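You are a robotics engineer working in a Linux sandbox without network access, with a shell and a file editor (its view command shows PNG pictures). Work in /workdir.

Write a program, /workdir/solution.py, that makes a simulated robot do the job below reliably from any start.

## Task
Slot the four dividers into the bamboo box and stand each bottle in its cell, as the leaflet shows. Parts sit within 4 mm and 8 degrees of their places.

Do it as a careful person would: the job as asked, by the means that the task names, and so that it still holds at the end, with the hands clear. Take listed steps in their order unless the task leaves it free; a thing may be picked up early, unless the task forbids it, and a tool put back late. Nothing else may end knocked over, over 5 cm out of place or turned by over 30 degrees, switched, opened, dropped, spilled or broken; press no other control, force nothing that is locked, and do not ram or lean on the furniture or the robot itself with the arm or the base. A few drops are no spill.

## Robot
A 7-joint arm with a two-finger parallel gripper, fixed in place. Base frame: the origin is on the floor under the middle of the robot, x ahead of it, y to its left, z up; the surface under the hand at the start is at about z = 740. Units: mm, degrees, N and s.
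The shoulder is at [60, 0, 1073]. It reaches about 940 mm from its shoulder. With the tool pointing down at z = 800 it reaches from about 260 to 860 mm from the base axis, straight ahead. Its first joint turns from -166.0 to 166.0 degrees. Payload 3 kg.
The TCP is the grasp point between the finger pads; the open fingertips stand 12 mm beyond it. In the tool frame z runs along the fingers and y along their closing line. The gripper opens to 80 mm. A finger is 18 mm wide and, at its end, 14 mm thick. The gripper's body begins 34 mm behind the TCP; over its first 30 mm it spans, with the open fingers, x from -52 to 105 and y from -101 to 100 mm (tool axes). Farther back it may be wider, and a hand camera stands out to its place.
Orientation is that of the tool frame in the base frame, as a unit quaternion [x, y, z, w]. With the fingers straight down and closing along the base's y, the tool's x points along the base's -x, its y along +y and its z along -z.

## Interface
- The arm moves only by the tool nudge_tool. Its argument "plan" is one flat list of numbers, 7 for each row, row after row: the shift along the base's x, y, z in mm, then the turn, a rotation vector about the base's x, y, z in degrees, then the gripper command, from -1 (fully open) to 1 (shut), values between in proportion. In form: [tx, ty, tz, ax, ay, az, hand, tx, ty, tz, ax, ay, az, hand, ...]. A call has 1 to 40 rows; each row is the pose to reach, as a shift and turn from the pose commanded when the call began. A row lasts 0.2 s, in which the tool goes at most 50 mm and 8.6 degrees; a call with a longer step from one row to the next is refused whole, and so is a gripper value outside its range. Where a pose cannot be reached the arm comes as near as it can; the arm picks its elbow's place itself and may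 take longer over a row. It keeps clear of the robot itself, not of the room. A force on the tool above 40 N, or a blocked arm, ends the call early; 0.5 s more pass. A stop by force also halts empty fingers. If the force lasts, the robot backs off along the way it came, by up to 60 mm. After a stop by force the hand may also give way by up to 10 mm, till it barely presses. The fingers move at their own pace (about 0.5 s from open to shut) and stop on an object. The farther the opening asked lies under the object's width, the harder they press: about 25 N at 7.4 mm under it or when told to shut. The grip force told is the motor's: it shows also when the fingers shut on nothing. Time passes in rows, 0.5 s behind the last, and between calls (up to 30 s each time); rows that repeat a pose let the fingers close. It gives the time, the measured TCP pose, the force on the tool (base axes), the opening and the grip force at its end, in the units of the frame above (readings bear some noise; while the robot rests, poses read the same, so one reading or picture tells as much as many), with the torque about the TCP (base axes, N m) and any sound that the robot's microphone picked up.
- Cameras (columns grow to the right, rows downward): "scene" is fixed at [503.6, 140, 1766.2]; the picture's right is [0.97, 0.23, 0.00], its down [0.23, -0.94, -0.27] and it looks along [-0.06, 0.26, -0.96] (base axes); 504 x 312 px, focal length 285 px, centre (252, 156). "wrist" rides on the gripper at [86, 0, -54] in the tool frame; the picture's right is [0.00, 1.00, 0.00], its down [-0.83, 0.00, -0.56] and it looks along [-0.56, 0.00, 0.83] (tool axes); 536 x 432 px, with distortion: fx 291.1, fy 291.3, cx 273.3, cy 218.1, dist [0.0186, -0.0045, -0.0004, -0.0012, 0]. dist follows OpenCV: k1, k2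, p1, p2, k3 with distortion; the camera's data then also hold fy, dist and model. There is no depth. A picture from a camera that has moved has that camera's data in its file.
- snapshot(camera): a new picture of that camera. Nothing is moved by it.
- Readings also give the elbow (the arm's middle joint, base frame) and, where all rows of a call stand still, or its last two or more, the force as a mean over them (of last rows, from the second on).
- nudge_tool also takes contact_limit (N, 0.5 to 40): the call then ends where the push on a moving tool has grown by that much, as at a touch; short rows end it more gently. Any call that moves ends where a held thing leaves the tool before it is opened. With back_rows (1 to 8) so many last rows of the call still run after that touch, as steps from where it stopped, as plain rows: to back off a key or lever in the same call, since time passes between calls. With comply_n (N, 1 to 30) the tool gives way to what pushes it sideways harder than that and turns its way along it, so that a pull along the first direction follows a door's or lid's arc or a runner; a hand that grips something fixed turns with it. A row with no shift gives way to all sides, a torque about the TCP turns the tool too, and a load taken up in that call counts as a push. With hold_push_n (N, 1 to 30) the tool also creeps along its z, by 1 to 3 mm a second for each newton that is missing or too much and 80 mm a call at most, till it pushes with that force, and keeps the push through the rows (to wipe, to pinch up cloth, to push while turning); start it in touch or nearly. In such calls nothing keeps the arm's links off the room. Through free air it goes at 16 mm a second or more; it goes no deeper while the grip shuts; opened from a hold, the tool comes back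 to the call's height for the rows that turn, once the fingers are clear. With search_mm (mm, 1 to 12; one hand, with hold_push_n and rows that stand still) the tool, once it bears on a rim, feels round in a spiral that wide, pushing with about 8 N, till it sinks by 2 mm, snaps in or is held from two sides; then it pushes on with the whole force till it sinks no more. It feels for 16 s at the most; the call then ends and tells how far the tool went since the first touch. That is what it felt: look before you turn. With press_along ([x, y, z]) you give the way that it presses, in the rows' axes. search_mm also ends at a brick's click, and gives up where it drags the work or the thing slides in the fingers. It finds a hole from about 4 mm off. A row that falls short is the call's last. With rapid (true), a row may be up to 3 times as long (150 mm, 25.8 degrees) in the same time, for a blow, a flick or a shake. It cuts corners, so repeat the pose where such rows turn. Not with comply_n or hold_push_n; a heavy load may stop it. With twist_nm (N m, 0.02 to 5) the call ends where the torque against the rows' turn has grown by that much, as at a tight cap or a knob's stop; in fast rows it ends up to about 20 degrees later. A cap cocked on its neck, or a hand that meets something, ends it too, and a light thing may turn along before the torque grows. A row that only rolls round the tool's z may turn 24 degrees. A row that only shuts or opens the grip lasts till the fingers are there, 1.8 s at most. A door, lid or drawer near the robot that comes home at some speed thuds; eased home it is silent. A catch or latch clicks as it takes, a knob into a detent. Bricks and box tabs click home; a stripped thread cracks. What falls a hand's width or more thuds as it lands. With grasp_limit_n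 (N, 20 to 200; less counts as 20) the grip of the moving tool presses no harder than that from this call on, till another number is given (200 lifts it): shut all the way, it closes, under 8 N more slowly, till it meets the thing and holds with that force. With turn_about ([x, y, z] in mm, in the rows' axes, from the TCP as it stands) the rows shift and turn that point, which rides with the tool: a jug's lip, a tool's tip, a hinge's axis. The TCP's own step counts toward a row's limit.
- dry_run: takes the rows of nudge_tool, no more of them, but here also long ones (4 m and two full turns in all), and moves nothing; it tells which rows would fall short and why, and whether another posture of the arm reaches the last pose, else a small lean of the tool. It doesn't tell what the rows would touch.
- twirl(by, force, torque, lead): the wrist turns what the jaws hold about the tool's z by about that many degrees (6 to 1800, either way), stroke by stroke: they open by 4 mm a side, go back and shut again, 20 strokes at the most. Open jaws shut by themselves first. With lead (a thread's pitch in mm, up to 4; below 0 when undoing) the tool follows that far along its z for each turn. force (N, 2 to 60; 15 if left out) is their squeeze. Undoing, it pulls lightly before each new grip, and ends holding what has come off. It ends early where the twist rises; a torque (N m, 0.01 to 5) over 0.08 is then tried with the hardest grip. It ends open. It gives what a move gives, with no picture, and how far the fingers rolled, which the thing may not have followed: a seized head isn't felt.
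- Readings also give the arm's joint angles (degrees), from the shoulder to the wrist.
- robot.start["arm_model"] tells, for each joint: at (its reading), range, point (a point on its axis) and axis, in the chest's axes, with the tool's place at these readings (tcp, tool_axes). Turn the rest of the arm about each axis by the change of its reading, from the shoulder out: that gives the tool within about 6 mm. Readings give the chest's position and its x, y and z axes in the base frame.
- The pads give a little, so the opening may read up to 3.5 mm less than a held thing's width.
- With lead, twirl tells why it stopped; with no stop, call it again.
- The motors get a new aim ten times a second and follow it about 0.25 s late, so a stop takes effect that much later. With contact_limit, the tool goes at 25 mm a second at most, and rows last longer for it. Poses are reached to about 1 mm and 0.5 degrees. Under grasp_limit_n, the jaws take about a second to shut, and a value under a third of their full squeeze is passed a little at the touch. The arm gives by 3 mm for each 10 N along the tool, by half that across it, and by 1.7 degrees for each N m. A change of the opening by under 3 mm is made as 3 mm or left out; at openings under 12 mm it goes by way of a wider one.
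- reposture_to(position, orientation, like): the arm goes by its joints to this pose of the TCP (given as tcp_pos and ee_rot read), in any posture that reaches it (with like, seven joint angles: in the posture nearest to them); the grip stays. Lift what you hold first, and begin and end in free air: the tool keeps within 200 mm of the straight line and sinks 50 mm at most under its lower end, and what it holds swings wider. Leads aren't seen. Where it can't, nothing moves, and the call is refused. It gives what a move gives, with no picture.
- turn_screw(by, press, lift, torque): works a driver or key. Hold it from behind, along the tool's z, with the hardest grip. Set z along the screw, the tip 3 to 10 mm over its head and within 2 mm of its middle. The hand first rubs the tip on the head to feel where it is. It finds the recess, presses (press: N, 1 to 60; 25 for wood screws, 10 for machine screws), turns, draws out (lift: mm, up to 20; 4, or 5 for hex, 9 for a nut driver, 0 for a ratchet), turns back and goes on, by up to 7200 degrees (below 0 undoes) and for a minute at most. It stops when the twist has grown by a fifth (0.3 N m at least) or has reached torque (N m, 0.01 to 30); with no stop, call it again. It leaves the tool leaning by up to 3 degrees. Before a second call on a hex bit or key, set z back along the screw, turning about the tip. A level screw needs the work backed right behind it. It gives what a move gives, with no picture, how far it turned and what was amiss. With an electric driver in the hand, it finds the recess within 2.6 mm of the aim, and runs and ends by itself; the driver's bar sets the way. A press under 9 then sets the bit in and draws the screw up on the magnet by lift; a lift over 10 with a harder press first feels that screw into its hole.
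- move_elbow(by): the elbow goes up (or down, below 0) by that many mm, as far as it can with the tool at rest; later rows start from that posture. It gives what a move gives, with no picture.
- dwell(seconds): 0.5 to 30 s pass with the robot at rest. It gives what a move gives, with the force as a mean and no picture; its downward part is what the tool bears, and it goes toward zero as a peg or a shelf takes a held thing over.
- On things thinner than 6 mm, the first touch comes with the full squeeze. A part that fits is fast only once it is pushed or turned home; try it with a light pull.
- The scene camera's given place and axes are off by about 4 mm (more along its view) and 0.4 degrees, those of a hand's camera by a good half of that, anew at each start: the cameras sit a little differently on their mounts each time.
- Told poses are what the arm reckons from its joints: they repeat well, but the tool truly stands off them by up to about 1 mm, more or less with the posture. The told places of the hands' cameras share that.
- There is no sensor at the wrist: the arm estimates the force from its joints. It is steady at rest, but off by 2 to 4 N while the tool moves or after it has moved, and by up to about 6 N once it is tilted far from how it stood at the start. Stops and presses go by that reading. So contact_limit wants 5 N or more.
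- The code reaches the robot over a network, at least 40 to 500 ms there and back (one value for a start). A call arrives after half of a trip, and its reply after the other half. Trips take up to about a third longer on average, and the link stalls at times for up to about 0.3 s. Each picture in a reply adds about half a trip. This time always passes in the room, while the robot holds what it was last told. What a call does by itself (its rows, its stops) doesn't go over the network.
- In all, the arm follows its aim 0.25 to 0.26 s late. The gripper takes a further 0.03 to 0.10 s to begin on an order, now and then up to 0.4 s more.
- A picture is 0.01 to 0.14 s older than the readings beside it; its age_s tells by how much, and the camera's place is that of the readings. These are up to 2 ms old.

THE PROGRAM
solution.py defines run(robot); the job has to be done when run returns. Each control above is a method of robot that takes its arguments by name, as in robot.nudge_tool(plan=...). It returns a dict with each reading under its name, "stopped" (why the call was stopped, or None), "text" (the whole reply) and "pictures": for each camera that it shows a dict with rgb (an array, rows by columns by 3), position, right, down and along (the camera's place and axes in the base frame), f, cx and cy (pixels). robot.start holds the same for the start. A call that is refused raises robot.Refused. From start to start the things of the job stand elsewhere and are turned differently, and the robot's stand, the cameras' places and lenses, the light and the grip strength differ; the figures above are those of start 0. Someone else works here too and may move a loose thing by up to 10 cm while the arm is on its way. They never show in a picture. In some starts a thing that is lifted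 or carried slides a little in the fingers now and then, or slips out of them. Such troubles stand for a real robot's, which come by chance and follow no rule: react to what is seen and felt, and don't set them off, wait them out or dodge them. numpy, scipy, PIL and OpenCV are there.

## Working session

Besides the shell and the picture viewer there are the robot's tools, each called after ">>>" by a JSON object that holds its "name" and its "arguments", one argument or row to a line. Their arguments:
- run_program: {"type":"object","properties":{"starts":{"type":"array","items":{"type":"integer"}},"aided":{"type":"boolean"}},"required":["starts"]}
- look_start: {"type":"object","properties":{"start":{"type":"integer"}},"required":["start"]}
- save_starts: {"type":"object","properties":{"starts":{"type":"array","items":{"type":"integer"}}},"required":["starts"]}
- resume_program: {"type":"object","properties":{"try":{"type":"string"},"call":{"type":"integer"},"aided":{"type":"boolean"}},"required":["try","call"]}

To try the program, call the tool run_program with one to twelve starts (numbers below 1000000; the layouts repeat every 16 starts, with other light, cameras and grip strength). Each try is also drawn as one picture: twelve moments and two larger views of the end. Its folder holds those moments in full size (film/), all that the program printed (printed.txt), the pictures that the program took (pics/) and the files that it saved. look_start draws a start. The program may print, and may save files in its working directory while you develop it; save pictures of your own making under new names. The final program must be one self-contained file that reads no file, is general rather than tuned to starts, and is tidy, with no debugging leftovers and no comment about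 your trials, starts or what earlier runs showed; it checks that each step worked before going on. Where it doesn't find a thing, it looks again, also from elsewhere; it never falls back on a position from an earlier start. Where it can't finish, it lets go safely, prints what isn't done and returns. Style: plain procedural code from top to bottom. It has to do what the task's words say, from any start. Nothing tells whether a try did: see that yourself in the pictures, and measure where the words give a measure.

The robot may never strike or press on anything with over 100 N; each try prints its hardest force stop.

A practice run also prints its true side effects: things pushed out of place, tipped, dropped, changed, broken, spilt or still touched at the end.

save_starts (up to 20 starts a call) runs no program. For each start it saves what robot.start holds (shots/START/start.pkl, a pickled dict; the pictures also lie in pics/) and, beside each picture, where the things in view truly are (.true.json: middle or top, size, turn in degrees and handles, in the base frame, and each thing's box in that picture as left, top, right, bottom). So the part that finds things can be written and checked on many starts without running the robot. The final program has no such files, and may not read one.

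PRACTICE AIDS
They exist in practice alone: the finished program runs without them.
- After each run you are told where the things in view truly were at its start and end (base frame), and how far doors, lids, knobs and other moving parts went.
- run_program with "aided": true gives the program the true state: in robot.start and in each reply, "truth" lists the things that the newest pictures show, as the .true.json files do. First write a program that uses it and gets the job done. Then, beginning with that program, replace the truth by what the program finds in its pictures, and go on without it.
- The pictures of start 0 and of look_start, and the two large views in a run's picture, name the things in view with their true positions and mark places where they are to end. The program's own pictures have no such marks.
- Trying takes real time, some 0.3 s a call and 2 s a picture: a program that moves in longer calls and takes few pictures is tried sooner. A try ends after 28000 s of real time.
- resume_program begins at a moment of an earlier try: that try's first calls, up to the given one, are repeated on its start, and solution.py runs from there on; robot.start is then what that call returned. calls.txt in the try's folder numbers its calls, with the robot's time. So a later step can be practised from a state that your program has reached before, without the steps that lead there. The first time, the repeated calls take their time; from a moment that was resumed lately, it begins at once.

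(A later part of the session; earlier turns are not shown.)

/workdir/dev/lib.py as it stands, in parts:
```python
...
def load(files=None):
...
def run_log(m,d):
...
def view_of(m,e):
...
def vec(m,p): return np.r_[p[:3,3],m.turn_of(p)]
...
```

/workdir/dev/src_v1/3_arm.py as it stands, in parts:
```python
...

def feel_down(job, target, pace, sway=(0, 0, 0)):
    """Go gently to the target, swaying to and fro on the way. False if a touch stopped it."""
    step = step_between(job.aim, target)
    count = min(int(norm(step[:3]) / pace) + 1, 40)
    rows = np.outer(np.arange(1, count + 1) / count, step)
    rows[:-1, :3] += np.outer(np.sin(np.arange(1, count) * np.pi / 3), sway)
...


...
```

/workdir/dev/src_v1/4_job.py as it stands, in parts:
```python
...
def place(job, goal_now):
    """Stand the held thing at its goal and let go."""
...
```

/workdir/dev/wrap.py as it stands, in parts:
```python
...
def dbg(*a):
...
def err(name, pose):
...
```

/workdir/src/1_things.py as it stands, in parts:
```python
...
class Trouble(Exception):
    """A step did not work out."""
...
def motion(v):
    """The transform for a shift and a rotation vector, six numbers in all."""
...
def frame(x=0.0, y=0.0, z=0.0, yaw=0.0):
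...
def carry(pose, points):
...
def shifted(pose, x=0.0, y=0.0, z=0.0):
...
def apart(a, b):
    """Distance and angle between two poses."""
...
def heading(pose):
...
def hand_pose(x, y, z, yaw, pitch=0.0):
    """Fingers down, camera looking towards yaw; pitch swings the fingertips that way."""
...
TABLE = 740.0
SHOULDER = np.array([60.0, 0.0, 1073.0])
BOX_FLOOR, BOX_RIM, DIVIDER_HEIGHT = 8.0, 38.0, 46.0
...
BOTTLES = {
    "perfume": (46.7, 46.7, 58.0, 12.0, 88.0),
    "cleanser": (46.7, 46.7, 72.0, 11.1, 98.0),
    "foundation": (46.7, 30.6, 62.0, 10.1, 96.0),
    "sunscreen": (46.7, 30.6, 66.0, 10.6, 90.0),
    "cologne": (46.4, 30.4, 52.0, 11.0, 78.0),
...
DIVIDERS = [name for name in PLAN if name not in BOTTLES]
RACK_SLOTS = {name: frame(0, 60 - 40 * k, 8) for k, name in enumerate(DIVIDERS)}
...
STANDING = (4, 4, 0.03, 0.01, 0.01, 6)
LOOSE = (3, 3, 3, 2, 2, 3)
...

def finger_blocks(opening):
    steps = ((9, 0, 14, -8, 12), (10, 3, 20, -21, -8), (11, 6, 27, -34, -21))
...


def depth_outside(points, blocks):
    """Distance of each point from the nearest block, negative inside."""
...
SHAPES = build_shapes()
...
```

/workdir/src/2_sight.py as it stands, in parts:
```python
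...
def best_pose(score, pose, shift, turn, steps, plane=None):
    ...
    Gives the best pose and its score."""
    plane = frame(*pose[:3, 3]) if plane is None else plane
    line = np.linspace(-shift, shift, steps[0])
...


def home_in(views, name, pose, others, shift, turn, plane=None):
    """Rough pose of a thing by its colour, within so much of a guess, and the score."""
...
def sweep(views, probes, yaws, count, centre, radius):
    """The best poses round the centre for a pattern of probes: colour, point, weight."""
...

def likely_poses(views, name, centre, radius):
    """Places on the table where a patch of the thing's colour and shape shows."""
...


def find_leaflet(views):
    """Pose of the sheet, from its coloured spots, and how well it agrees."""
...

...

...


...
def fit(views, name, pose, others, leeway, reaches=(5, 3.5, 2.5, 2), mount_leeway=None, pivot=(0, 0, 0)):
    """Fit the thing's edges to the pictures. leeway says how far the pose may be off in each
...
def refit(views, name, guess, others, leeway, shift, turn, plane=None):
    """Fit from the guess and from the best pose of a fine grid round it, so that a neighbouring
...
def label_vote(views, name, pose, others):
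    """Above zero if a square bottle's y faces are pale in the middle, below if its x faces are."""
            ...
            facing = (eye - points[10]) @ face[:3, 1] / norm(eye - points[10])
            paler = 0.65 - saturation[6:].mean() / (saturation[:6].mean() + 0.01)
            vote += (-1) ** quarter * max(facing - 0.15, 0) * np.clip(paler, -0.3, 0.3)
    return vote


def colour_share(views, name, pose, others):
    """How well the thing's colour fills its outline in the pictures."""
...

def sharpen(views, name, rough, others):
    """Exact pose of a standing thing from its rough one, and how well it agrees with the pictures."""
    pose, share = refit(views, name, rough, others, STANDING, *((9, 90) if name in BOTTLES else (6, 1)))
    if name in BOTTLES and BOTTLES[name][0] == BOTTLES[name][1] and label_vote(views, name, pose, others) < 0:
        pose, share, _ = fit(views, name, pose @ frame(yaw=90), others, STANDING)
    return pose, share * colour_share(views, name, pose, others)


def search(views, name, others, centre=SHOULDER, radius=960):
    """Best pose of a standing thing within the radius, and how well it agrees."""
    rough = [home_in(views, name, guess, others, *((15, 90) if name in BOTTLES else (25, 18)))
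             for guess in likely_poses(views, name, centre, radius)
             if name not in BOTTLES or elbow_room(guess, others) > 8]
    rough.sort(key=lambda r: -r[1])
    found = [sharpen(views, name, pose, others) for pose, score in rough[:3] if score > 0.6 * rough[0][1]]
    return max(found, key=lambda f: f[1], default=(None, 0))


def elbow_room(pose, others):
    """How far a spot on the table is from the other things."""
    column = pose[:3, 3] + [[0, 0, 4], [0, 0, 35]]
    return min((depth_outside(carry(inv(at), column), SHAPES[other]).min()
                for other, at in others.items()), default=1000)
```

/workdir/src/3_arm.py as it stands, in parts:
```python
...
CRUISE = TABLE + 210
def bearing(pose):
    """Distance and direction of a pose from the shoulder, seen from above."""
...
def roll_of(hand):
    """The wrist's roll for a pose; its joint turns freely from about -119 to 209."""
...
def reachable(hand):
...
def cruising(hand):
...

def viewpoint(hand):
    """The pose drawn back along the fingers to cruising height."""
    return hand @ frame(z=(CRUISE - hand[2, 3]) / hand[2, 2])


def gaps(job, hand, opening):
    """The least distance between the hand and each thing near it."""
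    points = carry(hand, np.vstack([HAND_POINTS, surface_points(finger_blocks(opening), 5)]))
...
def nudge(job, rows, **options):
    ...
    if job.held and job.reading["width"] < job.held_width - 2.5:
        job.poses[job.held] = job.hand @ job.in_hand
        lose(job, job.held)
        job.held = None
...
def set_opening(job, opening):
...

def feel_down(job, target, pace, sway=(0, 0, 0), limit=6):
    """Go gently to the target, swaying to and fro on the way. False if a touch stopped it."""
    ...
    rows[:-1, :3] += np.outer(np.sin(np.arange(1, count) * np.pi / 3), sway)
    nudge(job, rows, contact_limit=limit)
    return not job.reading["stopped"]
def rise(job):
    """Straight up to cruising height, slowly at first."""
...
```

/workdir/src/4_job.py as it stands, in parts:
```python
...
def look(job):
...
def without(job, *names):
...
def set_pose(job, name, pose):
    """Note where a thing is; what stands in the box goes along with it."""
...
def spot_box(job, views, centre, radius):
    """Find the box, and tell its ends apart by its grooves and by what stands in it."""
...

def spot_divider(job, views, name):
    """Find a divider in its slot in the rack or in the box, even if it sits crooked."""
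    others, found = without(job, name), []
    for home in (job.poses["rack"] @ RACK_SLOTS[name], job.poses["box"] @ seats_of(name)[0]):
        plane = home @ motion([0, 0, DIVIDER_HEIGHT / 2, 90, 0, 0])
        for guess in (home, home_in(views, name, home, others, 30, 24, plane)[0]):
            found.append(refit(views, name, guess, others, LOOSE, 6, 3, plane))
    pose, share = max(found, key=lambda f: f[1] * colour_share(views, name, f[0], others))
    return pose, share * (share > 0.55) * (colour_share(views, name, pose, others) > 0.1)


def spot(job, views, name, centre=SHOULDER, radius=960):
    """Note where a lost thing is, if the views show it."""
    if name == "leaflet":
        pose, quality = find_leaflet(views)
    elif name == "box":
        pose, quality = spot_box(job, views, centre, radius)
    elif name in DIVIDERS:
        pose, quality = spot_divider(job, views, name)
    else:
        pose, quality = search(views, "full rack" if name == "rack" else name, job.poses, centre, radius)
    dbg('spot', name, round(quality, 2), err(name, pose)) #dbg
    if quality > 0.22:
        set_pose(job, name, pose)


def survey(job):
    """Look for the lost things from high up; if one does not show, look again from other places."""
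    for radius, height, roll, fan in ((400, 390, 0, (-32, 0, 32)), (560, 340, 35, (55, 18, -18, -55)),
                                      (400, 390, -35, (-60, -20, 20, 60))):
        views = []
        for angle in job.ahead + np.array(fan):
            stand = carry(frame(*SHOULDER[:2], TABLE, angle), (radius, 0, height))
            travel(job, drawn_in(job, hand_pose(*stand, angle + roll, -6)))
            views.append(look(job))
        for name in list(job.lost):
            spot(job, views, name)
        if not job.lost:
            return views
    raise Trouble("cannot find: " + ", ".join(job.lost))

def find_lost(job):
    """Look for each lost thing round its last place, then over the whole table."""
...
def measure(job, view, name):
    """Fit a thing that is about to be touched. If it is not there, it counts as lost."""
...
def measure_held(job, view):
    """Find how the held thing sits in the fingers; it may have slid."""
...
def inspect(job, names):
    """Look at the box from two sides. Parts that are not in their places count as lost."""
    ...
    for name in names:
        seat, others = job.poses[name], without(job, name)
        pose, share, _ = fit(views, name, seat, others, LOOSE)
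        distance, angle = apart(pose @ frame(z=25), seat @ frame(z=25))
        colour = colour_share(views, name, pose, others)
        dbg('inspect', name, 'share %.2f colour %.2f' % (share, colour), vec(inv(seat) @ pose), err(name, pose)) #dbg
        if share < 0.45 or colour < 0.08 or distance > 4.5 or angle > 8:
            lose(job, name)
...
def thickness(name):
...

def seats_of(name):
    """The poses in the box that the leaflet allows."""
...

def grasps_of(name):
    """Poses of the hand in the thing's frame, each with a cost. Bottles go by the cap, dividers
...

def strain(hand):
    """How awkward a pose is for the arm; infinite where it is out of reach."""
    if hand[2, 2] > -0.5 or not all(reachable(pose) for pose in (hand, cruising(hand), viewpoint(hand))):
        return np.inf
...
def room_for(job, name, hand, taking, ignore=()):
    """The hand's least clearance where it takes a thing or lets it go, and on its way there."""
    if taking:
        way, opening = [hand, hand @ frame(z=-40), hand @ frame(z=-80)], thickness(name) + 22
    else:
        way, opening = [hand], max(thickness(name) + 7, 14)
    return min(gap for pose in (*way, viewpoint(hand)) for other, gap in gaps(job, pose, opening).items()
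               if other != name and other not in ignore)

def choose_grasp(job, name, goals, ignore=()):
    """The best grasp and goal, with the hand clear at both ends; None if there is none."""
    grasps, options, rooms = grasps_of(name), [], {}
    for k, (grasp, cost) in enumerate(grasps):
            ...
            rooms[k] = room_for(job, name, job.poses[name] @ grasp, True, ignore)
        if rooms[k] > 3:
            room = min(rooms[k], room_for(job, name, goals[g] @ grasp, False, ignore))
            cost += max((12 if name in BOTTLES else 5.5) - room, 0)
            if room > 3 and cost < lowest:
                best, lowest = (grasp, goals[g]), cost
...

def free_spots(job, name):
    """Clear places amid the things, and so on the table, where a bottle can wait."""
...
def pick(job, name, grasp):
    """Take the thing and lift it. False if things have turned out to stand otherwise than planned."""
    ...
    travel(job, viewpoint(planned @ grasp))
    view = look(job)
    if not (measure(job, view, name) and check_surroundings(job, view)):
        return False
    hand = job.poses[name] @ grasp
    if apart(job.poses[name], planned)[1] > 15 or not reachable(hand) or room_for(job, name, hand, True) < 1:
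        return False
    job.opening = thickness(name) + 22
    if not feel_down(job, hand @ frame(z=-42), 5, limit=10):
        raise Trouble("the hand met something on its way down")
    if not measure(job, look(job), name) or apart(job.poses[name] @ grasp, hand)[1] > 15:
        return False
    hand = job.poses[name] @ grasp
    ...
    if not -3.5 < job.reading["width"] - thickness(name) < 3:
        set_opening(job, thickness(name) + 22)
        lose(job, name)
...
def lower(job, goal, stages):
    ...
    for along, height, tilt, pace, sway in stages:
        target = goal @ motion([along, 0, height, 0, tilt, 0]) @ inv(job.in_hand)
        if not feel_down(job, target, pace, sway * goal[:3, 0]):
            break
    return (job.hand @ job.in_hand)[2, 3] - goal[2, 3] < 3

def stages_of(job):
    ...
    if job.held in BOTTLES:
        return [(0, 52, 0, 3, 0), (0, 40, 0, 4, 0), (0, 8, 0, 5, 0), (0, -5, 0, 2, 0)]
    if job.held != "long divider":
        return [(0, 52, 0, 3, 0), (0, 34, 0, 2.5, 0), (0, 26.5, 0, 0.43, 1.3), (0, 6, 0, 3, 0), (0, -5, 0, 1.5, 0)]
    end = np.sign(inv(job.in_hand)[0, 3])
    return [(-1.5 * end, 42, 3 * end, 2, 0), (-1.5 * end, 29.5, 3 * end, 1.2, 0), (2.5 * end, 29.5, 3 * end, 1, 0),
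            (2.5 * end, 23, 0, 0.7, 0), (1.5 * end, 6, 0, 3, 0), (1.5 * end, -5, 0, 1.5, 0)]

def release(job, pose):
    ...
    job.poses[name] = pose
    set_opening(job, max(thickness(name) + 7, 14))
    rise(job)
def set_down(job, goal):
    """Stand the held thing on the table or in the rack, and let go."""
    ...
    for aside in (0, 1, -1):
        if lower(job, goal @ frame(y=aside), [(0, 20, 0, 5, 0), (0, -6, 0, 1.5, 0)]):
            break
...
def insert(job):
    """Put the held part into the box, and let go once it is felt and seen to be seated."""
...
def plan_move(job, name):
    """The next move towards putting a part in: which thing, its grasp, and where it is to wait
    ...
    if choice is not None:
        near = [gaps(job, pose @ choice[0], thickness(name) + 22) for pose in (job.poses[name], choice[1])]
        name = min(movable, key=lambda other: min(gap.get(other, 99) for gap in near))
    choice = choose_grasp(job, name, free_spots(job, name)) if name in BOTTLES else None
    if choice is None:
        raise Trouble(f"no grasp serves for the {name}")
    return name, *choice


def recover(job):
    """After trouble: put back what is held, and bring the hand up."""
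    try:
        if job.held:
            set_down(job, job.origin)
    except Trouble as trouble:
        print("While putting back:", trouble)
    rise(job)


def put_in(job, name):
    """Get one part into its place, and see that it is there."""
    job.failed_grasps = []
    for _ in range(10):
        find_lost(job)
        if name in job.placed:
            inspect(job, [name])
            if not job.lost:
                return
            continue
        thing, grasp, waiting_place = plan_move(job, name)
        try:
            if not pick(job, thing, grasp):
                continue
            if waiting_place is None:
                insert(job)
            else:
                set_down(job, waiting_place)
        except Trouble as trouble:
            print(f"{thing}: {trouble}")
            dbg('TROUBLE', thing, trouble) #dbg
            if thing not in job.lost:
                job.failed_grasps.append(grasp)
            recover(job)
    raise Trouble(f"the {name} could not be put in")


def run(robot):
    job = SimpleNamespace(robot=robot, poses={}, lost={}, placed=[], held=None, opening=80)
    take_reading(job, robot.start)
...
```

View /workdir/dev/a.png

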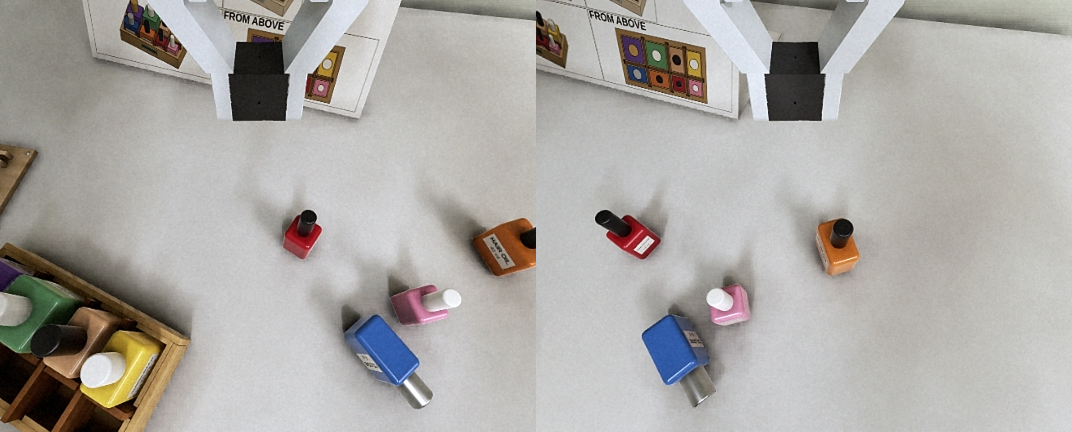

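```bash
cd /workdir && python3 - <<'E'
def sub(f,pairs):
    s=open(f).read()
    for a,b in pairs:
        assert a in s,(f,a[:60])
        s=s.replace(a,b)
    open(f,'w').write(s)
def cut(f,a,b,new):
    s=open(f).read(); i=s.index(a); j=s.index(b,i+1); open(f,'w').write(s[:i]+new+s[j:])
sub('src/1_things.py',[('''def finger_blocks(''','''def rests_of(name):
    """The ways a bottle can rest over a spot on the table: standing, on a face, on a side."""
    length, width, body = BOTTLES[name][:3]
    lying = motion([0, 0, width / 2, 90, 0, 0]), motion([0, 0, length / 2, 0, 90, 0])
    return [frame()] + [pose @ frame(z=-body / 2) for pose in lying]


def stands(pose):
    return pose[2, 2] > 0.7


def level(pose):
    """How far a fit may take a thing that rests on the table, in its own six directions."""
    up = np.abs(pose[2, :3])
    return *(4.03 - 4 * up), *(0.01 + 6 * up)


def finger_blocks(''')])
sub('src/2_sight.py',[
('plane = frame(*pose[:3, 3]) if plane is None else plane','plane = frame(*carry(pose, (0, 0, 25))) if plane is None else plane'),
('paler = 0.65 - ','paler = 0.82 - '),('np.clip(paler, -0.3, 0.3)','np.clip(paler, -0.12, 0.12)')])
cut('src/2_sight.py','def likely_poses(','def find_leaflet(','''def likely_spots(views, name, rest, centre, radius):
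    """Places on the table where a patch of the thing's colour and shape shows."""
    if name in BOTTLES:
        height, blocks = 2 * carry(rest, SHAPES[name][0, :3])[2] - 12, SHAPES[name][:1]
    else:
        height, blocks = 32 if name == "box" else 40, SHAPES[name]
    line = np.arange(-160, 161, 5.0)
    points = np.array([(x, y, height) for x in line for y in line])
    depth = depth_outside(carry(inv(rest), points), blocks)
    probes = []
    for part, weight in ((points[depth < 0], 1), (points[(depth > 20) & (depth < 30)], -0.8)):
        part = part[np.random.default_rng(0).permutation(len(part))[:32]]
        probes += [(name, point, weight / len(part)) for point in part]
    if name in BOTTLES:
        return sweep(views, probes, range(0, 180, 45), 3 + int(radius / 80), centre, radius)
    return sweep(views, probes, range(0, 360, 6), 3, centre, radius)


''')
cut('src/2_sight.py','def sharpen(','def elbow_room(','''def sharpen(views, name, rough, others):
    """Exact pose of a resting thing from its rough one, and how well it agrees with the pictures."""
    grid = (6, 1) if name not in BOTTLES else (9, 90 if stands(rough) else 180)
    pose, share = refit(views, name, rough, others, level(rough), *grid)
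    if name in BOTTLES and BOTTLES[name][0] == BOTTLES[name][1]:
        quarters = [pose @ frame(yaw=yaw) for yaw in (0, 90, 180, 270)]
        pose = min(quarters, key=lambda q: apart(q, rough)[1] / 5e4 - label_vote(views, name, q, others))
        pose, share, _ = fit(views, name, pose, others, level(pose))
    return pose, share * colour_share(views, name, pose, others)


def search(views, name, others, centre, radius, rest=frame()):
    """Best pose of a thing that rests so within the radius, and how well it agrees."""
    rough = [home_in(views, name, spot @ rest, others, *((15, 90) if name in BOTTLES else (25, 18)))
             for spot in likely_spots(views, name, rest, centre, radius)
             if name not in BOTTLES or elbow_room(spot, others) > 8]
    rough.sort(key=lambda r: -r[1])
    found = [sharpen(views, name, pose, others) for pose, score in rough[:3] if score > 0.6 * rough[0][1]]
    return max(found, key=lambda f: f[1], default=(None, 0))


''')
cut('src/3_arm.py','def viewpoint(','def gaps(','''def viewpoint(hand):
    """The pose at cruising height, drawn back along the fingers if the arm reaches there."""
    back = hand @ frame(z=(CRUISE - hand[2, 3]) / hand[2, 2])
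    return back if reachable(back) else cruising(hand)


''')
sub('src/3_arm.py',[('sway=(0, 0, 0), limit=6):','sway=(0, 0, 0)):'),('contact_limit=limit)','contact_limit=9)')])
cut('src/4_job.py','def spot_divider(','def survey(','''def spot_divider(job, views, name):
    """Find a divider in its slot in the rack or in the box, even if it sits crooked."""
    found = []
    for home in (job.poses["rack"] @ RACK_SLOTS[name], job.poses["box"] @ seats_of(name)[0]):
        plane = home @ motion([0, 0, DIVIDER_HEIGHT / 2, 90, 0, 0])
        found.append(refit(views, name, home, job.poses, STANDING, 7, 1))
        for guess in (home, home_in(views, name, home, job.poses, 30, 24, plane)[0]):
            pose, share = refit(views, name, guess, job.poses, LOOSE, 6, 3, plane)
            found.append((pose, share - 0.08))
    found = [(pose, share) for pose, share in found if share > 0.5 and colour_share(views, name, pose, job.poses) > 0.1]
    return max(found, key=lambda f: f[1], default=(None, 0))


def spot_bottle(job, views, name, centre, radius):
    """Find a bottle. One that was seen before may now lie on its side or stand in its cell."""
    standing, *lying = rests_of(name)
    found = [search(views, name, job.poses, centre, radius, standing)]
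    if job.lost[name] is not None:
        found += [search(views, name, job.poses, centre, radius, rest) for rest in lying]
        found.append(sharpen(views, name, job.poses["box"] @ seats_of(name)[0], job.poses))
    dbg('candidates', [round(f[1], 2) for f in found]) #dbg
    return max(found, key=lambda f: f[1])


def spot(job, views, name, centre=SHOULDER, radius=960):
    """Note where a lost thing is, if the views show it."""
    if name == "leaflet":
        pose, quality = find_leaflet(views)
    elif name == "rack":
        pose, quality = search(views, "full rack", job.poses, centre, radius)
    elif name == "box":
        pose, quality = spot_box(job, views, centre, radius)
    elif name in DIVIDERS:
        pose, quality = spot_divider(job, views, name)
    else:
        pose, quality = spot_bottle(job, views, name, centre, radius)
    dbg('spot', name, round(quality, 2), err(name, pose)) #dbg
    if quality > 0.22:
        set_pose(job, name, pose)


''')
cut('src/4_job.py','def grasps_of(','def strain(','''def seated(job, name, pose):
    """Whether a part at that pose is in its place."""
    offsets = [apart(pose @ frame(z=25), job.poses["box"] @ seat @ frame(z=25)) for seat in seats_of(name)]
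    return any(distance < 4.5 and angle < (8 if name in BOTTLES else 3) for distance, angle in offsets)


def grasps_of(name, pose):
    """Poses of the hand in the thing's frame, each with a cost. Bottles go by the cap, dividers
    by the top edge, clear of the notches and best so that the camera looks down on one end."""
    if name in BOTTLES and stands(pose):
        return [(hand_pose(0, 0, BOTTLES[name][4] - 9, yaw, pitch), 0) for yaw in range(0, 360, 10)
                for pitch in (0, 10, -10, 20, -20, 28, -28, 36, -36, 44, -44, 52, -52)]
    if name in BOTTLES:
        return [(hand_pose(0, 0, BOTTLES[name][4] - 12, yaw, pitch) @ frame(z=-4.5), 0)
                for yaw in range(0, 360, 90) for pitch in (40, -40, 46, -46, 52, -52, 70, -70, 90, -90)]
    if name == "long divider":
        spots = (36, 180, 0), (-23, 0, 0), (-2, 180, 3), (-2, 0, 3), (36, 0, 5), (-23, 180, 5), (76, 180, 6), (-60, 0, 5)
    else:
        spots = (-25, 180, 0), (9, 180, 1.5), (25, 180, 4), (9, 0, 0), (25, 0, 3), (-25, 0, 5)
    return [(hand_pose(x, 0, DIVIDER_HEIGHT - 7, yaw, pitch), cost)
            for x, yaw, cost in spots for pitch in (0, 8, -8, 15, -15, 22, -22, 30, -30)]


''')
cut('src/4_job.py','def free_spots(','# -----','''def free_spots(job, name, rest):
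    """Clear places amid the things, and so on the table, where a bottle can wait."""
    others = without(job, name)
    hull = cv2.convexHull(np.array(job.known_table, np.float32))
    spots = [frame(x, y, TABLE) for x in range(-700, 900, 25) for y in range(-800, 800, 25)
             if cv2.pointPolygonTest(hull, (x, y), False) >= 0 and 380 < bearing(frame(x, y))[0] < 700]
    bulky = {other: pose for other, pose in others.items() if other not in BOTTLES}
    spots.sort(key=lambda spot: apart(spot, job.poses[name])[0] / 100
               - min(elbow_room(spot, others), elbow_room(spot, bulky) - 60, 80))
    goals = [spot @ frame(yaw=yaw) @ rest for spot in spots[:3] for yaw in range(0, 360, 45)
             if elbow_room(spot, others) > (45 if stands(rest) else 70)]
    return [goal for goal in goals if stands(goal) or (goal[:2, 3] - SHOULDER[:2]) @ goal[:2, 2] < -0.7 * bearing(goal)[0]]


''')
sub('src/4_job.py',[
('grasps, options, rooms = grasps_of(name), [], {}','grasps, options, rooms = grasps_of(name, job.poses[name]), [], {}'),
('''def seats_of(name):''','''def jaw_gap(name, taking):
    """The opening with which the fingers come to a thing, or leave it."""
    if taking:
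        return thickness(name) + (22 if name in BOTTLES else 18)
    return max(thickness(name) + 7, 14)


def seats_of(name):'''),
('''    if taking:
        way, opening = [hand, hand @ frame(z=-40), hand @ frame(z=-80)], thickness(name) + 22
    else:
        way, opening = [hand], max(thickness(name) + 7, 14)
    return min(gap for pose in (*way, viewpoint(hand)) for other, gap in gaps(job, pose, opening).items()
               if other != name and other not in ignore)''','''    way = [hand @ frame(z=-back) for back in ((0, 40, 80) if taking else (0,))] + [viewpoint(hand)]
    return min(gap for pose in way for other, gap in gaps(job, pose, jaw_gap(name, taking)).items()
               if other != name and other not in ignore)'''),
('(hand, cruising(hand), viewpoint(hand))','(hand, cruising(hand))'),
('if rooms[k] > 3:','if rooms[k] > 2:'),('if room > 3 and','if room > 2 and'),
('job.opening = thickness(name) + 22','job.opening = jaw_gap(name, True)'),
('set_opening(job, thickness(name) + 22)','set_opening(job, jaw_gap(name, True))'),
('set_opening(job, max(thickness(name) + 7, 14))','set_opening(job, jaw_gap(name, False))'),
('pose @ choice[0], thickness(name) + 22)','pose @ choice[0], jaw_gap(name, True))'),
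(', 5, limit=10)',', 5)'),
('''        target = goal @ motion([along, 0, height, 0, tilt, 0]) @ inv(job.in_hand)''','''        target = shifted(goal @ motion([along, 0, 0, 0, tilt, 0]), z=height) @ inv(job.in_hand)'''),
('''    return (job.hand @ job.in_hand)[2, 3] - goal[2, 3] < 3''','''    job.poses[job.held] = job.hand @ job.in_hand
    return abs(job.poses[job.held][2, 3] - goal[2, 3]) < 3.5'''),
('(0, -5, 0, 2, 0)','(0, -6, 0, 2, 0)'),('(0, -5, 0, 1.5, 0)','(0, -6, 0, 1.5, 0)'),('(1.5 * end, -5,','(1.5 * end, -6,'),
('''        view = look(job)
        if name in DIVIDERS:
            measure_held(job, view)
        if measure(job, view, "box"):
            distance, angle = apart(job.poses[name], job.poses["box"] @ seat)
            dbg('seat', vec(inv(job.poses["box"] @ seat) @ job.poses[name])) #dbg
            if distance < 5 and angle < (7 if name in BOTTLES else 2.5):
                release(job, job.poses["box"] @ seat)
                job.placed.append(name)
                return
''','''        if name in DIVIDERS:
            measure_held(job, look(job))
        dbg('seat', vec(inv(job.poses["box"] @ seat) @ job.poses[name])) #dbg
        if apart(job.poses[name], job.poses["box"] @ seat)[1] < (7 if name in BOTTLES else 2.5):
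            release(job, job.poses["box"] @ seat)
            job.placed.append(name)
            return
'''),
('''        seat, others = job.poses[name], without(job, name)
        pose, share, _ = fit(views, name, seat, others, LOOSE)
        distance, angle = apart(pose @ frame(z=25), seat @ frame(z=25))
''','''        seat, others = job.poses[name], without(job, name)
        pose, share, _ = fit(views, name, seat, others, LOOSE)
'''),
('if share < 0.45 or colour < 0.08 or distance > 4.5 or angle > 8:','if share < 0.45 or colour < 0.08 or not seated(job, name, pose):'),
('''    choice = choose_grasp(job, name, free_spots(job, name)) if name in BOTTLES else None
    if choice is None:
        raise Trouble(f"no grasp serves for the {name}")
    return name, *choice
''','''    for rest in rests_of(name) if name in BOTTLES else ():
        if stands(rest) or np.allclose(np.abs(rest[2, :3]), np.abs(job.poses[name][2, :3]), atol=0.3):
            choice = choose_grasp(job, name, free_spots(job, name, rest))
            if choice is not None:
                return name, *choice
    raise Trouble(f"no grasp serves for the {name}")
'''),
])
s=open('src/4_job.py').read(); s=s[:s.index('def recover(')]+'''def recover(job):
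    """After trouble: put back what is held, and bring the hand up."""
    for _ in range(2):
        try:
            if job.held:
                set_down(job, job.origin)
            return rise(job)
        except Trouble as trouble:
            print("While clearing up:", trouble)


def put_in(job, name):
    """Get one part into its place, and see that it is there."""
    job.failed_grasps = []
    for _ in range(12):
        find_lost(job)
        if seated(job, name, job.poses[name]):
            if name not in job.placed:
                job.placed.append(name)
            return
        thing, grasp, waiting_place = plan_move(job, name)
        try:
            if not pick(job, thing, grasp):
                continue
            if waiting_place is None:
                insert(job)
                inspect(job, [name])
            else:
                set_down(job, waiting_place)
        except Trouble as trouble:
            print(f"{thing}: {trouble}")
            dbg('TROUBLE', thing, trouble) #dbg
            if thing not in job.lost:
                job.failed_grasps.append(grasp)
            recover(job)
    raise Trouble(f"the {name} could not be put in")


'''+s[s.index('def run(robot)'):]
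open('src/4_job.py','w').write(s)
E
grep -h "inspect" runs/011_start*/dbg.txt | grep -v "inspect box" | python3 -c "
import sys,re,numpy as np
R={}
for l in sys.stdin:
    m=re.search(r'inspect (.*) share (\S+) colour (\S+) \[(.*?)\]',l); v=np.array(m[4].split(),float)
    R.setdefault(m[1][:5],[]).append((float(m[2]),float(m[3]),np.linalg.norm(v[:3]),np.linalg.norm(v[3:])))
for k,a in R.items(): a=np.array(a); print(k,len(a),'min share/colour',a.min(0)[:2],'max d/angle',a.max(0)[2:].round(1))
"; grep -h "inspect box" runs/011_start*/dbg.txt | awk '{print $6}' | sort -n | head -3
cd dev; cat > t20.py <<'E'
from lib import *
m=load()
def J(e): return m.SimpleNamespace(poses=dict(e['poses']),placed=list(e['placed']),held=e['held'],lost={},failed_grasps=[])
L=run_log(m,'011_start13')
for ks in ((64,65),(66,67,68)):
    job=J(L[ks[0]]); job.lost={'cologne':np.eye(4)}; V=[view_of(m,L[k]) for k in ks]; t=time.time()
    for rest in m.rests_of('cologne'):
        p,q=m.search(V,'cologne',job.poses,(367,449),150,rest); print(round(q,2),vec(m,p),m.carry(p,(0,0,39)))
    m.spot(job,V,'cologne',(367,449),150); print(time.time()-t)
job.known_table=[p[:2,3] for p in L[6]['poses'].values()]
n,g,w=m.plan_move(job,'cologne'); h=job.poses[n]@g; print(n,vec(m,g),w if w is None else vec(m,w),m.roll_of(h),np.degrees(np.arccos(-h[2,2])),m.gaps(job,h,44))
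for r,name in (('011_start9','long divider'),):
    job=J(run_log(m,r)[-1]); job.poses.update({n:job.poses['rack']@s for n,s in m.RACK_SLOTS.items()}); n,g,w=m.plan_move(job,name); print(n,g[0,3],m.heading(g),np.degrees(np.arcsin(g[0,2])))
E
python3 t20.py
```

```text
long  8 min share/colour [0.77 0.6 ] max d/angle [1.9 1.2]
short 18 min share/colour [0.76 0.46] max d/angle [2.2 1.7]
perfu 10 min share/colour [0.74 0.59] max d/angle [2.3 1.6]
clean 10 min share/colour [0.82 0.61] max d/angle [2.3 2.9]
found 10 min share/colour [0.7  0.66] max d/angle [2.9 2.8]
sunsc 10 min share/colour [0.76 0.65] max d/angle [2.  3.5]
colog 9 min share/colour [0.66 0.6 ] max d/angle [1.8 1.7]
hair  9 min share/colour [0.67 0.42] max d/angle [2.5 2. ]
red p 9 min share/colour [0.76 0.57] max d/angle [2.8 2.5]
pink  8 min share/colour [0.82 0.36] max d/angle [2.2 1.8]
0.84
0.85
0.85
0.17 [308.95 354.7  740.     0.     0.    93.23] [308.95 354.7  779.  ]
0.14 [301.63 383.65 755.2   89.94   3.7    3.7 ] [304.83 344.79 755.2 ]
0.55 [300.21 381.71 763.2   66.69  70.9  -66.69] [302.6  342.79 763.2 ]
5.989336252212524
0.37 [301.79 357.61 740.    -0.    -0.    92.02] [301.79 357.61 779.  ]
0.24 [303.78 382.39 755.2   90.     1.     1.  ] [304.64 343.4  755.2 ]
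0.76 [300.62 381.58 763.2   66.52  71.01 -66.52] [303.16 342.66 763.2 ]
8.778553247451782
cologne [ -4.5    0.    66.   127.28  -0.   127.28] [ 418.38  243.38  763.2   100.84   41.77 -100.84] 41.53595610634639 0.00011686723620921287 {'table': np.float64(15.701889485950915), 'pink polish': np.float64(15.255573839572591), 'cologne': np.float64(8.440379138403632)}
long divider 36.0 180.0 -7.999999999999992
```

```bash
cd /workdir && ls && ls dev src && wc -l src/* && cat src/1_things.py
```

```text
dev
pics
runs
shots
solution.py
src
start0
dev:
a.png
b.png
ba.py
ba2.py
ba3.py
base.py
build.py
c.png
chk.py
col.py
core0.py
crop.py
hand.py
held.py
lib.py
m2.py
mS.png
mW.png
mont.py
rect.py
show.py
src_v1
surv.py
t1.py
t10.py
t11.py
t12.py
t13.py
t14.py
t15.py
t16.py
t17.py
t18.py
t19.py
t2.py
t20.py
t3.py
t4.py
t5.py
t6.py
t7.py
t8.py
t9.py
tc.py
v.py
wrap.py

src:
1_things.py
2_sight.py
3_arm.py
4_job.py
  269 src/1_things.py
  342 src/2_sight.py
  137 src/3_arm.py
  511 src/4_job.py
 1259 total
"""Slot four dividers into a bamboo box and stand eight bottles in its cells.

Every thing is modelled as a few blocks. The wrist camera finds a thing roughly
by its colour and exactly by fitting the blocks' edges to the picture. The same
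blocks serve to choose grasps that keep the hand clear. Poses are 4 x 4 matrices
in the base frame; a thing's origin is the middle of its foot. Units: mm, degrees.
"""
import itertools
from types import SimpleNamespace

import cv2
import numpy as np
from numpy.linalg import inv, norm
from scipy.ndimage import gaussian_filter, gaussian_filter1d
from scipy.spatial.transform import Rotation


class Trouble(Exception):
    """A step did not work out."""


# ---------------------------------------------------------------- poses

def motion(v):
    """The transform for a shift and a rotation vector, six numbers in all."""
    pose = np.eye(4)
    pose[:3, :3] = Rotation.from_rotvec(np.radians(v[3:])).as_matrix()
    pose[:3, 3] = v[:3]
    return pose


def frame(x=0.0, y=0.0, z=0.0, yaw=0.0):
    return motion([x, y, z, 0, 0, yaw])


def turn_of(pose):
    return Rotation.from_matrix(pose[:3, :3]).as_rotvec(degrees=True)


def carry(pose, points):
    return np.asarray(points, float) @ pose[:3, :3].T + pose[:3, 3]


def shifted(pose, x=0.0, y=0.0, z=0.0):
    return frame(x, y, z) @ pose


def turned(pose, rotvec):
    """The pose turned about its own origin and the base's axes."""
    result = motion([0, 0, 0, *rotvec]) @ pose
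    result[:3, 3] = pose[:3, 3]
    return result


def apart(a, b):
    """Distance and angle between two poses."""
    return norm(a[:3, 3] - b[:3, 3]), norm(turn_of(a @ inv(b)))


def heading(pose):
    return np.degrees(np.arctan2(-pose[0, 1], pose[1, 1]))


def wrap(angle):
    return (angle + 180) % 360 - 180


def hand_pose(x, y, z, yaw, pitch=0.0):
    """Fingers down, camera looking towards yaw; pitch swings the fingertips that way."""
    return frame(x, y, z, yaw) @ motion([0, 0, 0, 0, 180 - pitch, 0])


# ---------------------------------------------------------------- the things

TABLE = 740.0
SHOULDER = np.array([60.0, 0.0, 1073.0])
BOX_FLOOR, BOX_RIM, DIVIDER_HEIGHT = 8.0, 38.0, 46.0
GROOVES_X, GROOVE_Y = (-41.0, 16.0, 57.0), -8.0

# Body length, width and height, cap radius and whole height.
BOTTLES = {
    "perfume": (46.7, 46.7, 58.0, 12.0, 88.0),
    "cleanser": (46.7, 46.7, 72.0, 11.1, 98.0),
    "foundation": (46.7, 30.6, 62.0, 10.1, 96.0),
    "sunscreen": (46.7, 30.6, 66.0, 10.6, 90.0),
    "cologne": (46.4, 30.4, 52.0, 11.0, 78.0),
    "hair oil": (46.4, 30.4, 50.0, 8.5, 84.0),
    "red polish": (30.2, 30.2, 44.0, 7.1, 80.0),
    "pink polish": (30.4, 30.4, 44.3, 7.5, 80.0),
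}

# The leaflet's plan in its order: x, y and yaw in the box, whose name plate faces -y.
# A bottle's labels are on its two y faces.
PLAN = {
    "long divider": (0.0, GROOVE_Y, 0),
    "short divider 1": (GROOVES_X[0], 0.0, 90),
    "short divider 2": (GROOVES_X[1], 0.0, 90),
    "short divider 3": (GROOVES_X[2], 0.0, 90),
    "perfume": (-69.5, 20.5, 0),
    "cleanser": (-12.5, 20.5, 0),
    "foundation": (36.5, 20.5, 90),
    "sunscreen": (77.5, 20.5, 90),
    "cologne": (-69.5, -28.5, 0),
    "hair oil": (-12.5, -28.5, 0),
    "red polish": (36.5, -28.5, 0),
    "pink polish": (77.5, -28.5, 0),
}
DIVIDERS = [name for name in PLAN if name not in BOTTLES]
RACK_SLOTS = {name: frame(0, 60 - 40 * k, 8) for k, name in enumerate(DIVIDERS)}

# How far a fit may take a thing from its rough pose: shifts, then turns.
STANDING = (4, 4, 0.03, 0.01, 0.01, 6)
LOOSE = (3, 3, 3, 2, 2, 3)

# Hue, its spread, and the ranges of saturation and brightness, with the table as white.
COLOURS = {
    "perfume": (275, 22, 0.22, 1.1, 0.10, 2),
    "cleanser": (112, 34, 0.15, 0.75, 0.15, 2),
    "foundation": (30, 8, 0.22, 0.62, 0.35, 2),
    "sunscreen": (46, 8, 0.42, 1.1, 0.35, 2),
    "cologne": (220, 15, 0.28, 1.1, 0.10, 2),
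    "hair oil": (24, 7, 0.56, 1.1, 0.33, 2),
    "red polish": (-1, 10, 0.45, 1.1, 0.12, 2),
    "pink polish": (-18, 22, 0.14, 0.56, 0.35, 2),
    "box": (36, 8, 0.30, 0.90, 0.15, 2),
    "full rack": (24, 8, 0.55, 1.1, 0.06, 0.72),
    **{name: (23, 7, 0.42, 1.1, 0.06, 2) for name in DIVIDERS},
}

# The sheet leans back on its stand. Its coloured spots, in mm on the sheet: the
# plan view at 0.6 of full size, and some bottles in the other drawings.
SHEET = motion([0, 0, 6, -30, 0, 0])
SHEET_SPOTS = [(name, 100 + 0.6 * PLAN[name][0], 45 + 0.6 * PLAN[name][1] + dy)
               for name in BOTTLES for dy in (-8, 8)]
SHEET_SPOTS += [("perfume", -135, 69), ("cleanser", -108, 62), ("cologne", -140, 51),
                ("hair oil", -112, 45), ("cologne", -78, 143), ("hair oil", -59, 136),
                ("perfume", 131, 231), ("cleanser", 149, 229), ("red polish", 58, 134)]


def block(x0, x1, y0, y1, z0, z1, radius=0.0):
    """Middle, half sizes and edge radius."""
    return [(x0 + x1) / 2, (y0 + y1) / 2, (z0 + z1) / 2,
            abs(x1 - x0) / 2, abs(y1 - y0) / 2, abs(z1 - z0) / 2, radius]


def spans(half, cuts, width):
    """What is left of -half..half between cuts of that width."""
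    ends = [-half] + [c + s * width / 2 for c in cuts for s in (-1, 1)] + [half]
    return list(zip(ends[::2], ends[1::2]))


def build_shapes():
    box = [block(-105.5, 105.5, -56.5, 56.5, 0, BOX_FLOOR)]
    for s in (-1, 1):
        box.append(block(-105.5, 105.5, s * 51, s * 56.5, 0, BOX_RIM))
        box.append(block(s * 100, s * 105.5, -56.5, 56.5, 0, BOX_RIM))
        for width, top in ((6, BOX_RIM - 3.5), (8.7, BOX_RIM)):
            box += [block(a, b, s * 46.5, s * 56.5, 0, top) for a, b in spans(100, GROOVES_X, width)]
            box += [block(s * 95.5, s * 105.5, a, b, 0, top) for a, b in spans(51, [GROOVE_Y], width)]
    half, top = DIVIDER_HEIGHT / 2, DIVIDER_HEIGHT
    short = [block(-50, 50, -2.5, 2.5, half, top)]
    long = [block(-99, 99, -2.5, 2.5, 0, half)]
    for taper, cut in ((0, 3.5), (1.5, 0)):
        short += [block(a + taper, b - taper, -2.5, 2.5, cut, top - 3.5 + cut) for a, b in spans(50, [GROOVE_Y], 6)]
        long += [block(a + taper, b - taper, -2.5, 2.5, 3.5 - cut, top - cut) for a, b in spans(99, GROOVES_X, 6)]
    shapes = {name: long if name == "long divider" else short for name in DIVIDERS}
    shapes["box"] = box
    shapes["rack"] = [block(-60, 60, -85, 85, 0, 8)] + [
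        block(-40, 40, slot[1, 3] + s * 3, slot[1, 3] + s * 8, 0, 20)
        for slot in RACK_SLOTS.values() for s in (-1, 1)]
    shapes["full rack"] = [np.add(b, [*RACK_SLOTS[name][:3, 3], 0, 0, 0, 0])
                           for name in DIVIDERS for b in shapes[name]]
    shapes["leaflet"] = [block(-215, 215, -3, 130, -5, 302)]
    for name, (length, width, body, cap, height) in BOTTLES.items():
        shapes[name] = [block(-length / 2, length / 2, -width / 2, width / 2, 0, body, 5),
                        block(-cap, cap, -cap, cap, body, height, cap)]
    return {name: np.array(blocks, float) for name, blocks in shapes.items()}


def rests_of(name):
    """The ways a bottle can rest over a spot on the table: standing, on a face, on a side."""
    length, width, body = BOTTLES[name][:3]
    lying = motion([0, 0, width / 2, 90, 0, 0]), motion([0, 0, length / 2, 0, 90, 0])
    return [frame()] + [pose @ frame(z=-body / 2) for pose in lying]


def stands(pose):
    return pose[2, 2] > 0.7


def level(pose):
    """How far a fit may take a thing that rests on the table, in its own six directions."""
    up = np.abs(pose[2, :3])
    return *(4.03 - 4 * up), *(0.01 + 6 * up)


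def finger_blocks(opening):
    steps = ((9, 0, 14, -8, 12), (10, 3, 20, -21, -8), (11, 6, 27, -34, -21))
    return np.array([block(-x, x, s * (opening / 2 + y0), s * (opening / 2 + y1), z0, z1)
                     for x, y0, y1, z0, z1 in steps for s in (-1, 1)])


def depth_outside(points, blocks):
    """Distance of each point from the nearest block, negative inside."""
    radius = blocks[:, 6]
    q = np.abs(points[:, None] - blocks[:, :3]) - blocks[:, 3:6]
    side = q[..., :2] + radius[:, None]
    side = norm(np.maximum(side, 0), axis=2) + np.minimum(side.max(2), 0) - radius
    q = np.stack([side, q[..., 2]], 2)
    return (norm(np.maximum(q, 0), axis=2) + np.minimum(q.max(2), 0)).min(1)


def edge_samples(blocks):
    """Points along the true edges: place, direction, both face normals, radius, is-cap."""
    rows, axes = [], np.eye(3)
    for b, k, s1, s2 in itertools.product(blocks, range(3), (-1, 1), (-1, 1)):
        half, radius = b[3:6], b[6]
        is_cap = radius >= half[0]
        if is_cap and k != 2:
            continue
        n1, n2 = s1 * axes[(k + 1) % 3], s2 * axes[(k + 2) % 3]
        reach = half[k] - (3 if is_cap else radius + 1.5)
        for t in np.linspace(-reach, reach, max(5 if half[k] == 2.5 else 3, int(reach / 1.6))):
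            place = b[:3] + (n1 + n2) * (half - radius) + t * axes[k]
            rows.append([*place, *axes[k], *n1, *n2, radius, is_cap])
    rows = np.array(rows)
    across = 0.3 * (rows[:, 6:9] - rows[:, 9:12])
    free = np.minimum(depth_outside(rows[:, :3] + across, blocks),
                      depth_outside(rows[:, :3] - across, blocks)) > 0.1
    return rows[free | (rows[:, 12] > 0)]


def bottle_marks(name):
    """More edge points of a bottle: round the top and the foot of its cap, and round its labels."""
    length, width, body, cap, height = BOTTLES[name]
    x, y, z = np.eye(3)
    rows = []
    for angle in np.radians(np.arange(0, 360, 15)):
        out = np.cos(angle) * x + np.sin(angle) * y
        rows.append([*((cap - 1.5) * out + (height - 1.5) * z), *np.cross(z, out), *out, *z, 1.5, 1])
        rows.append([*(cap * out + body * z), *np.cross(z, out), *out, *out, 0, 1])
    half = (length / 2 - 5.4) * x, 9 * z
    for face, side, (along, across) in itertools.product((y, -y), (-1, 1), (half, half[::-1])):
        for t in np.linspace(-0.8, 0.8, int(norm(along) / 2)):
            place = width / 2 * face + 0.533 * body * z + side * across + t * along
            rows.append([*place, *along / norm(along), *face, *face, 0, 1])
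    return np.array(rows)


def surface_points(blocks, step):
    points = []
    for b in blocks:
        grid = np.array(list(itertools.product(
            *[np.linspace(-1, 1, int(np.ceil(2 * h / step)) + 1) for h in b[3:6]])))
        points.append(b[:3] + grid[np.abs(grid).max(1) == 1] * b[3:6])
    return np.vstack(points)


SHAPES = build_shapes()
EDGES = {name: edge_samples(SHAPES[name]) for name in COLOURS}
EDGES.update({name: np.vstack([EDGES[name], bottle_marks(name)]) for name in BOTTLES})
HAND_POINTS = np.vstack([
    surface_points(np.array([block(-21, 21, -102, 102, -50, -34),
                             block(-52, -21, -19, 19, -50, -34),
                             block(68, 107, -16, 16, -60, -40)]), 8),
    surface_points(np.array([block(-21, 21, -102, 102, -100, -50),
                             block(-52, 107, -19, 19, -90, -60),
                             block(-50, 70, -90, 90, -160, -105),
                             block(-50, 50, -50, 50, -260, -160)]), 25)])
```

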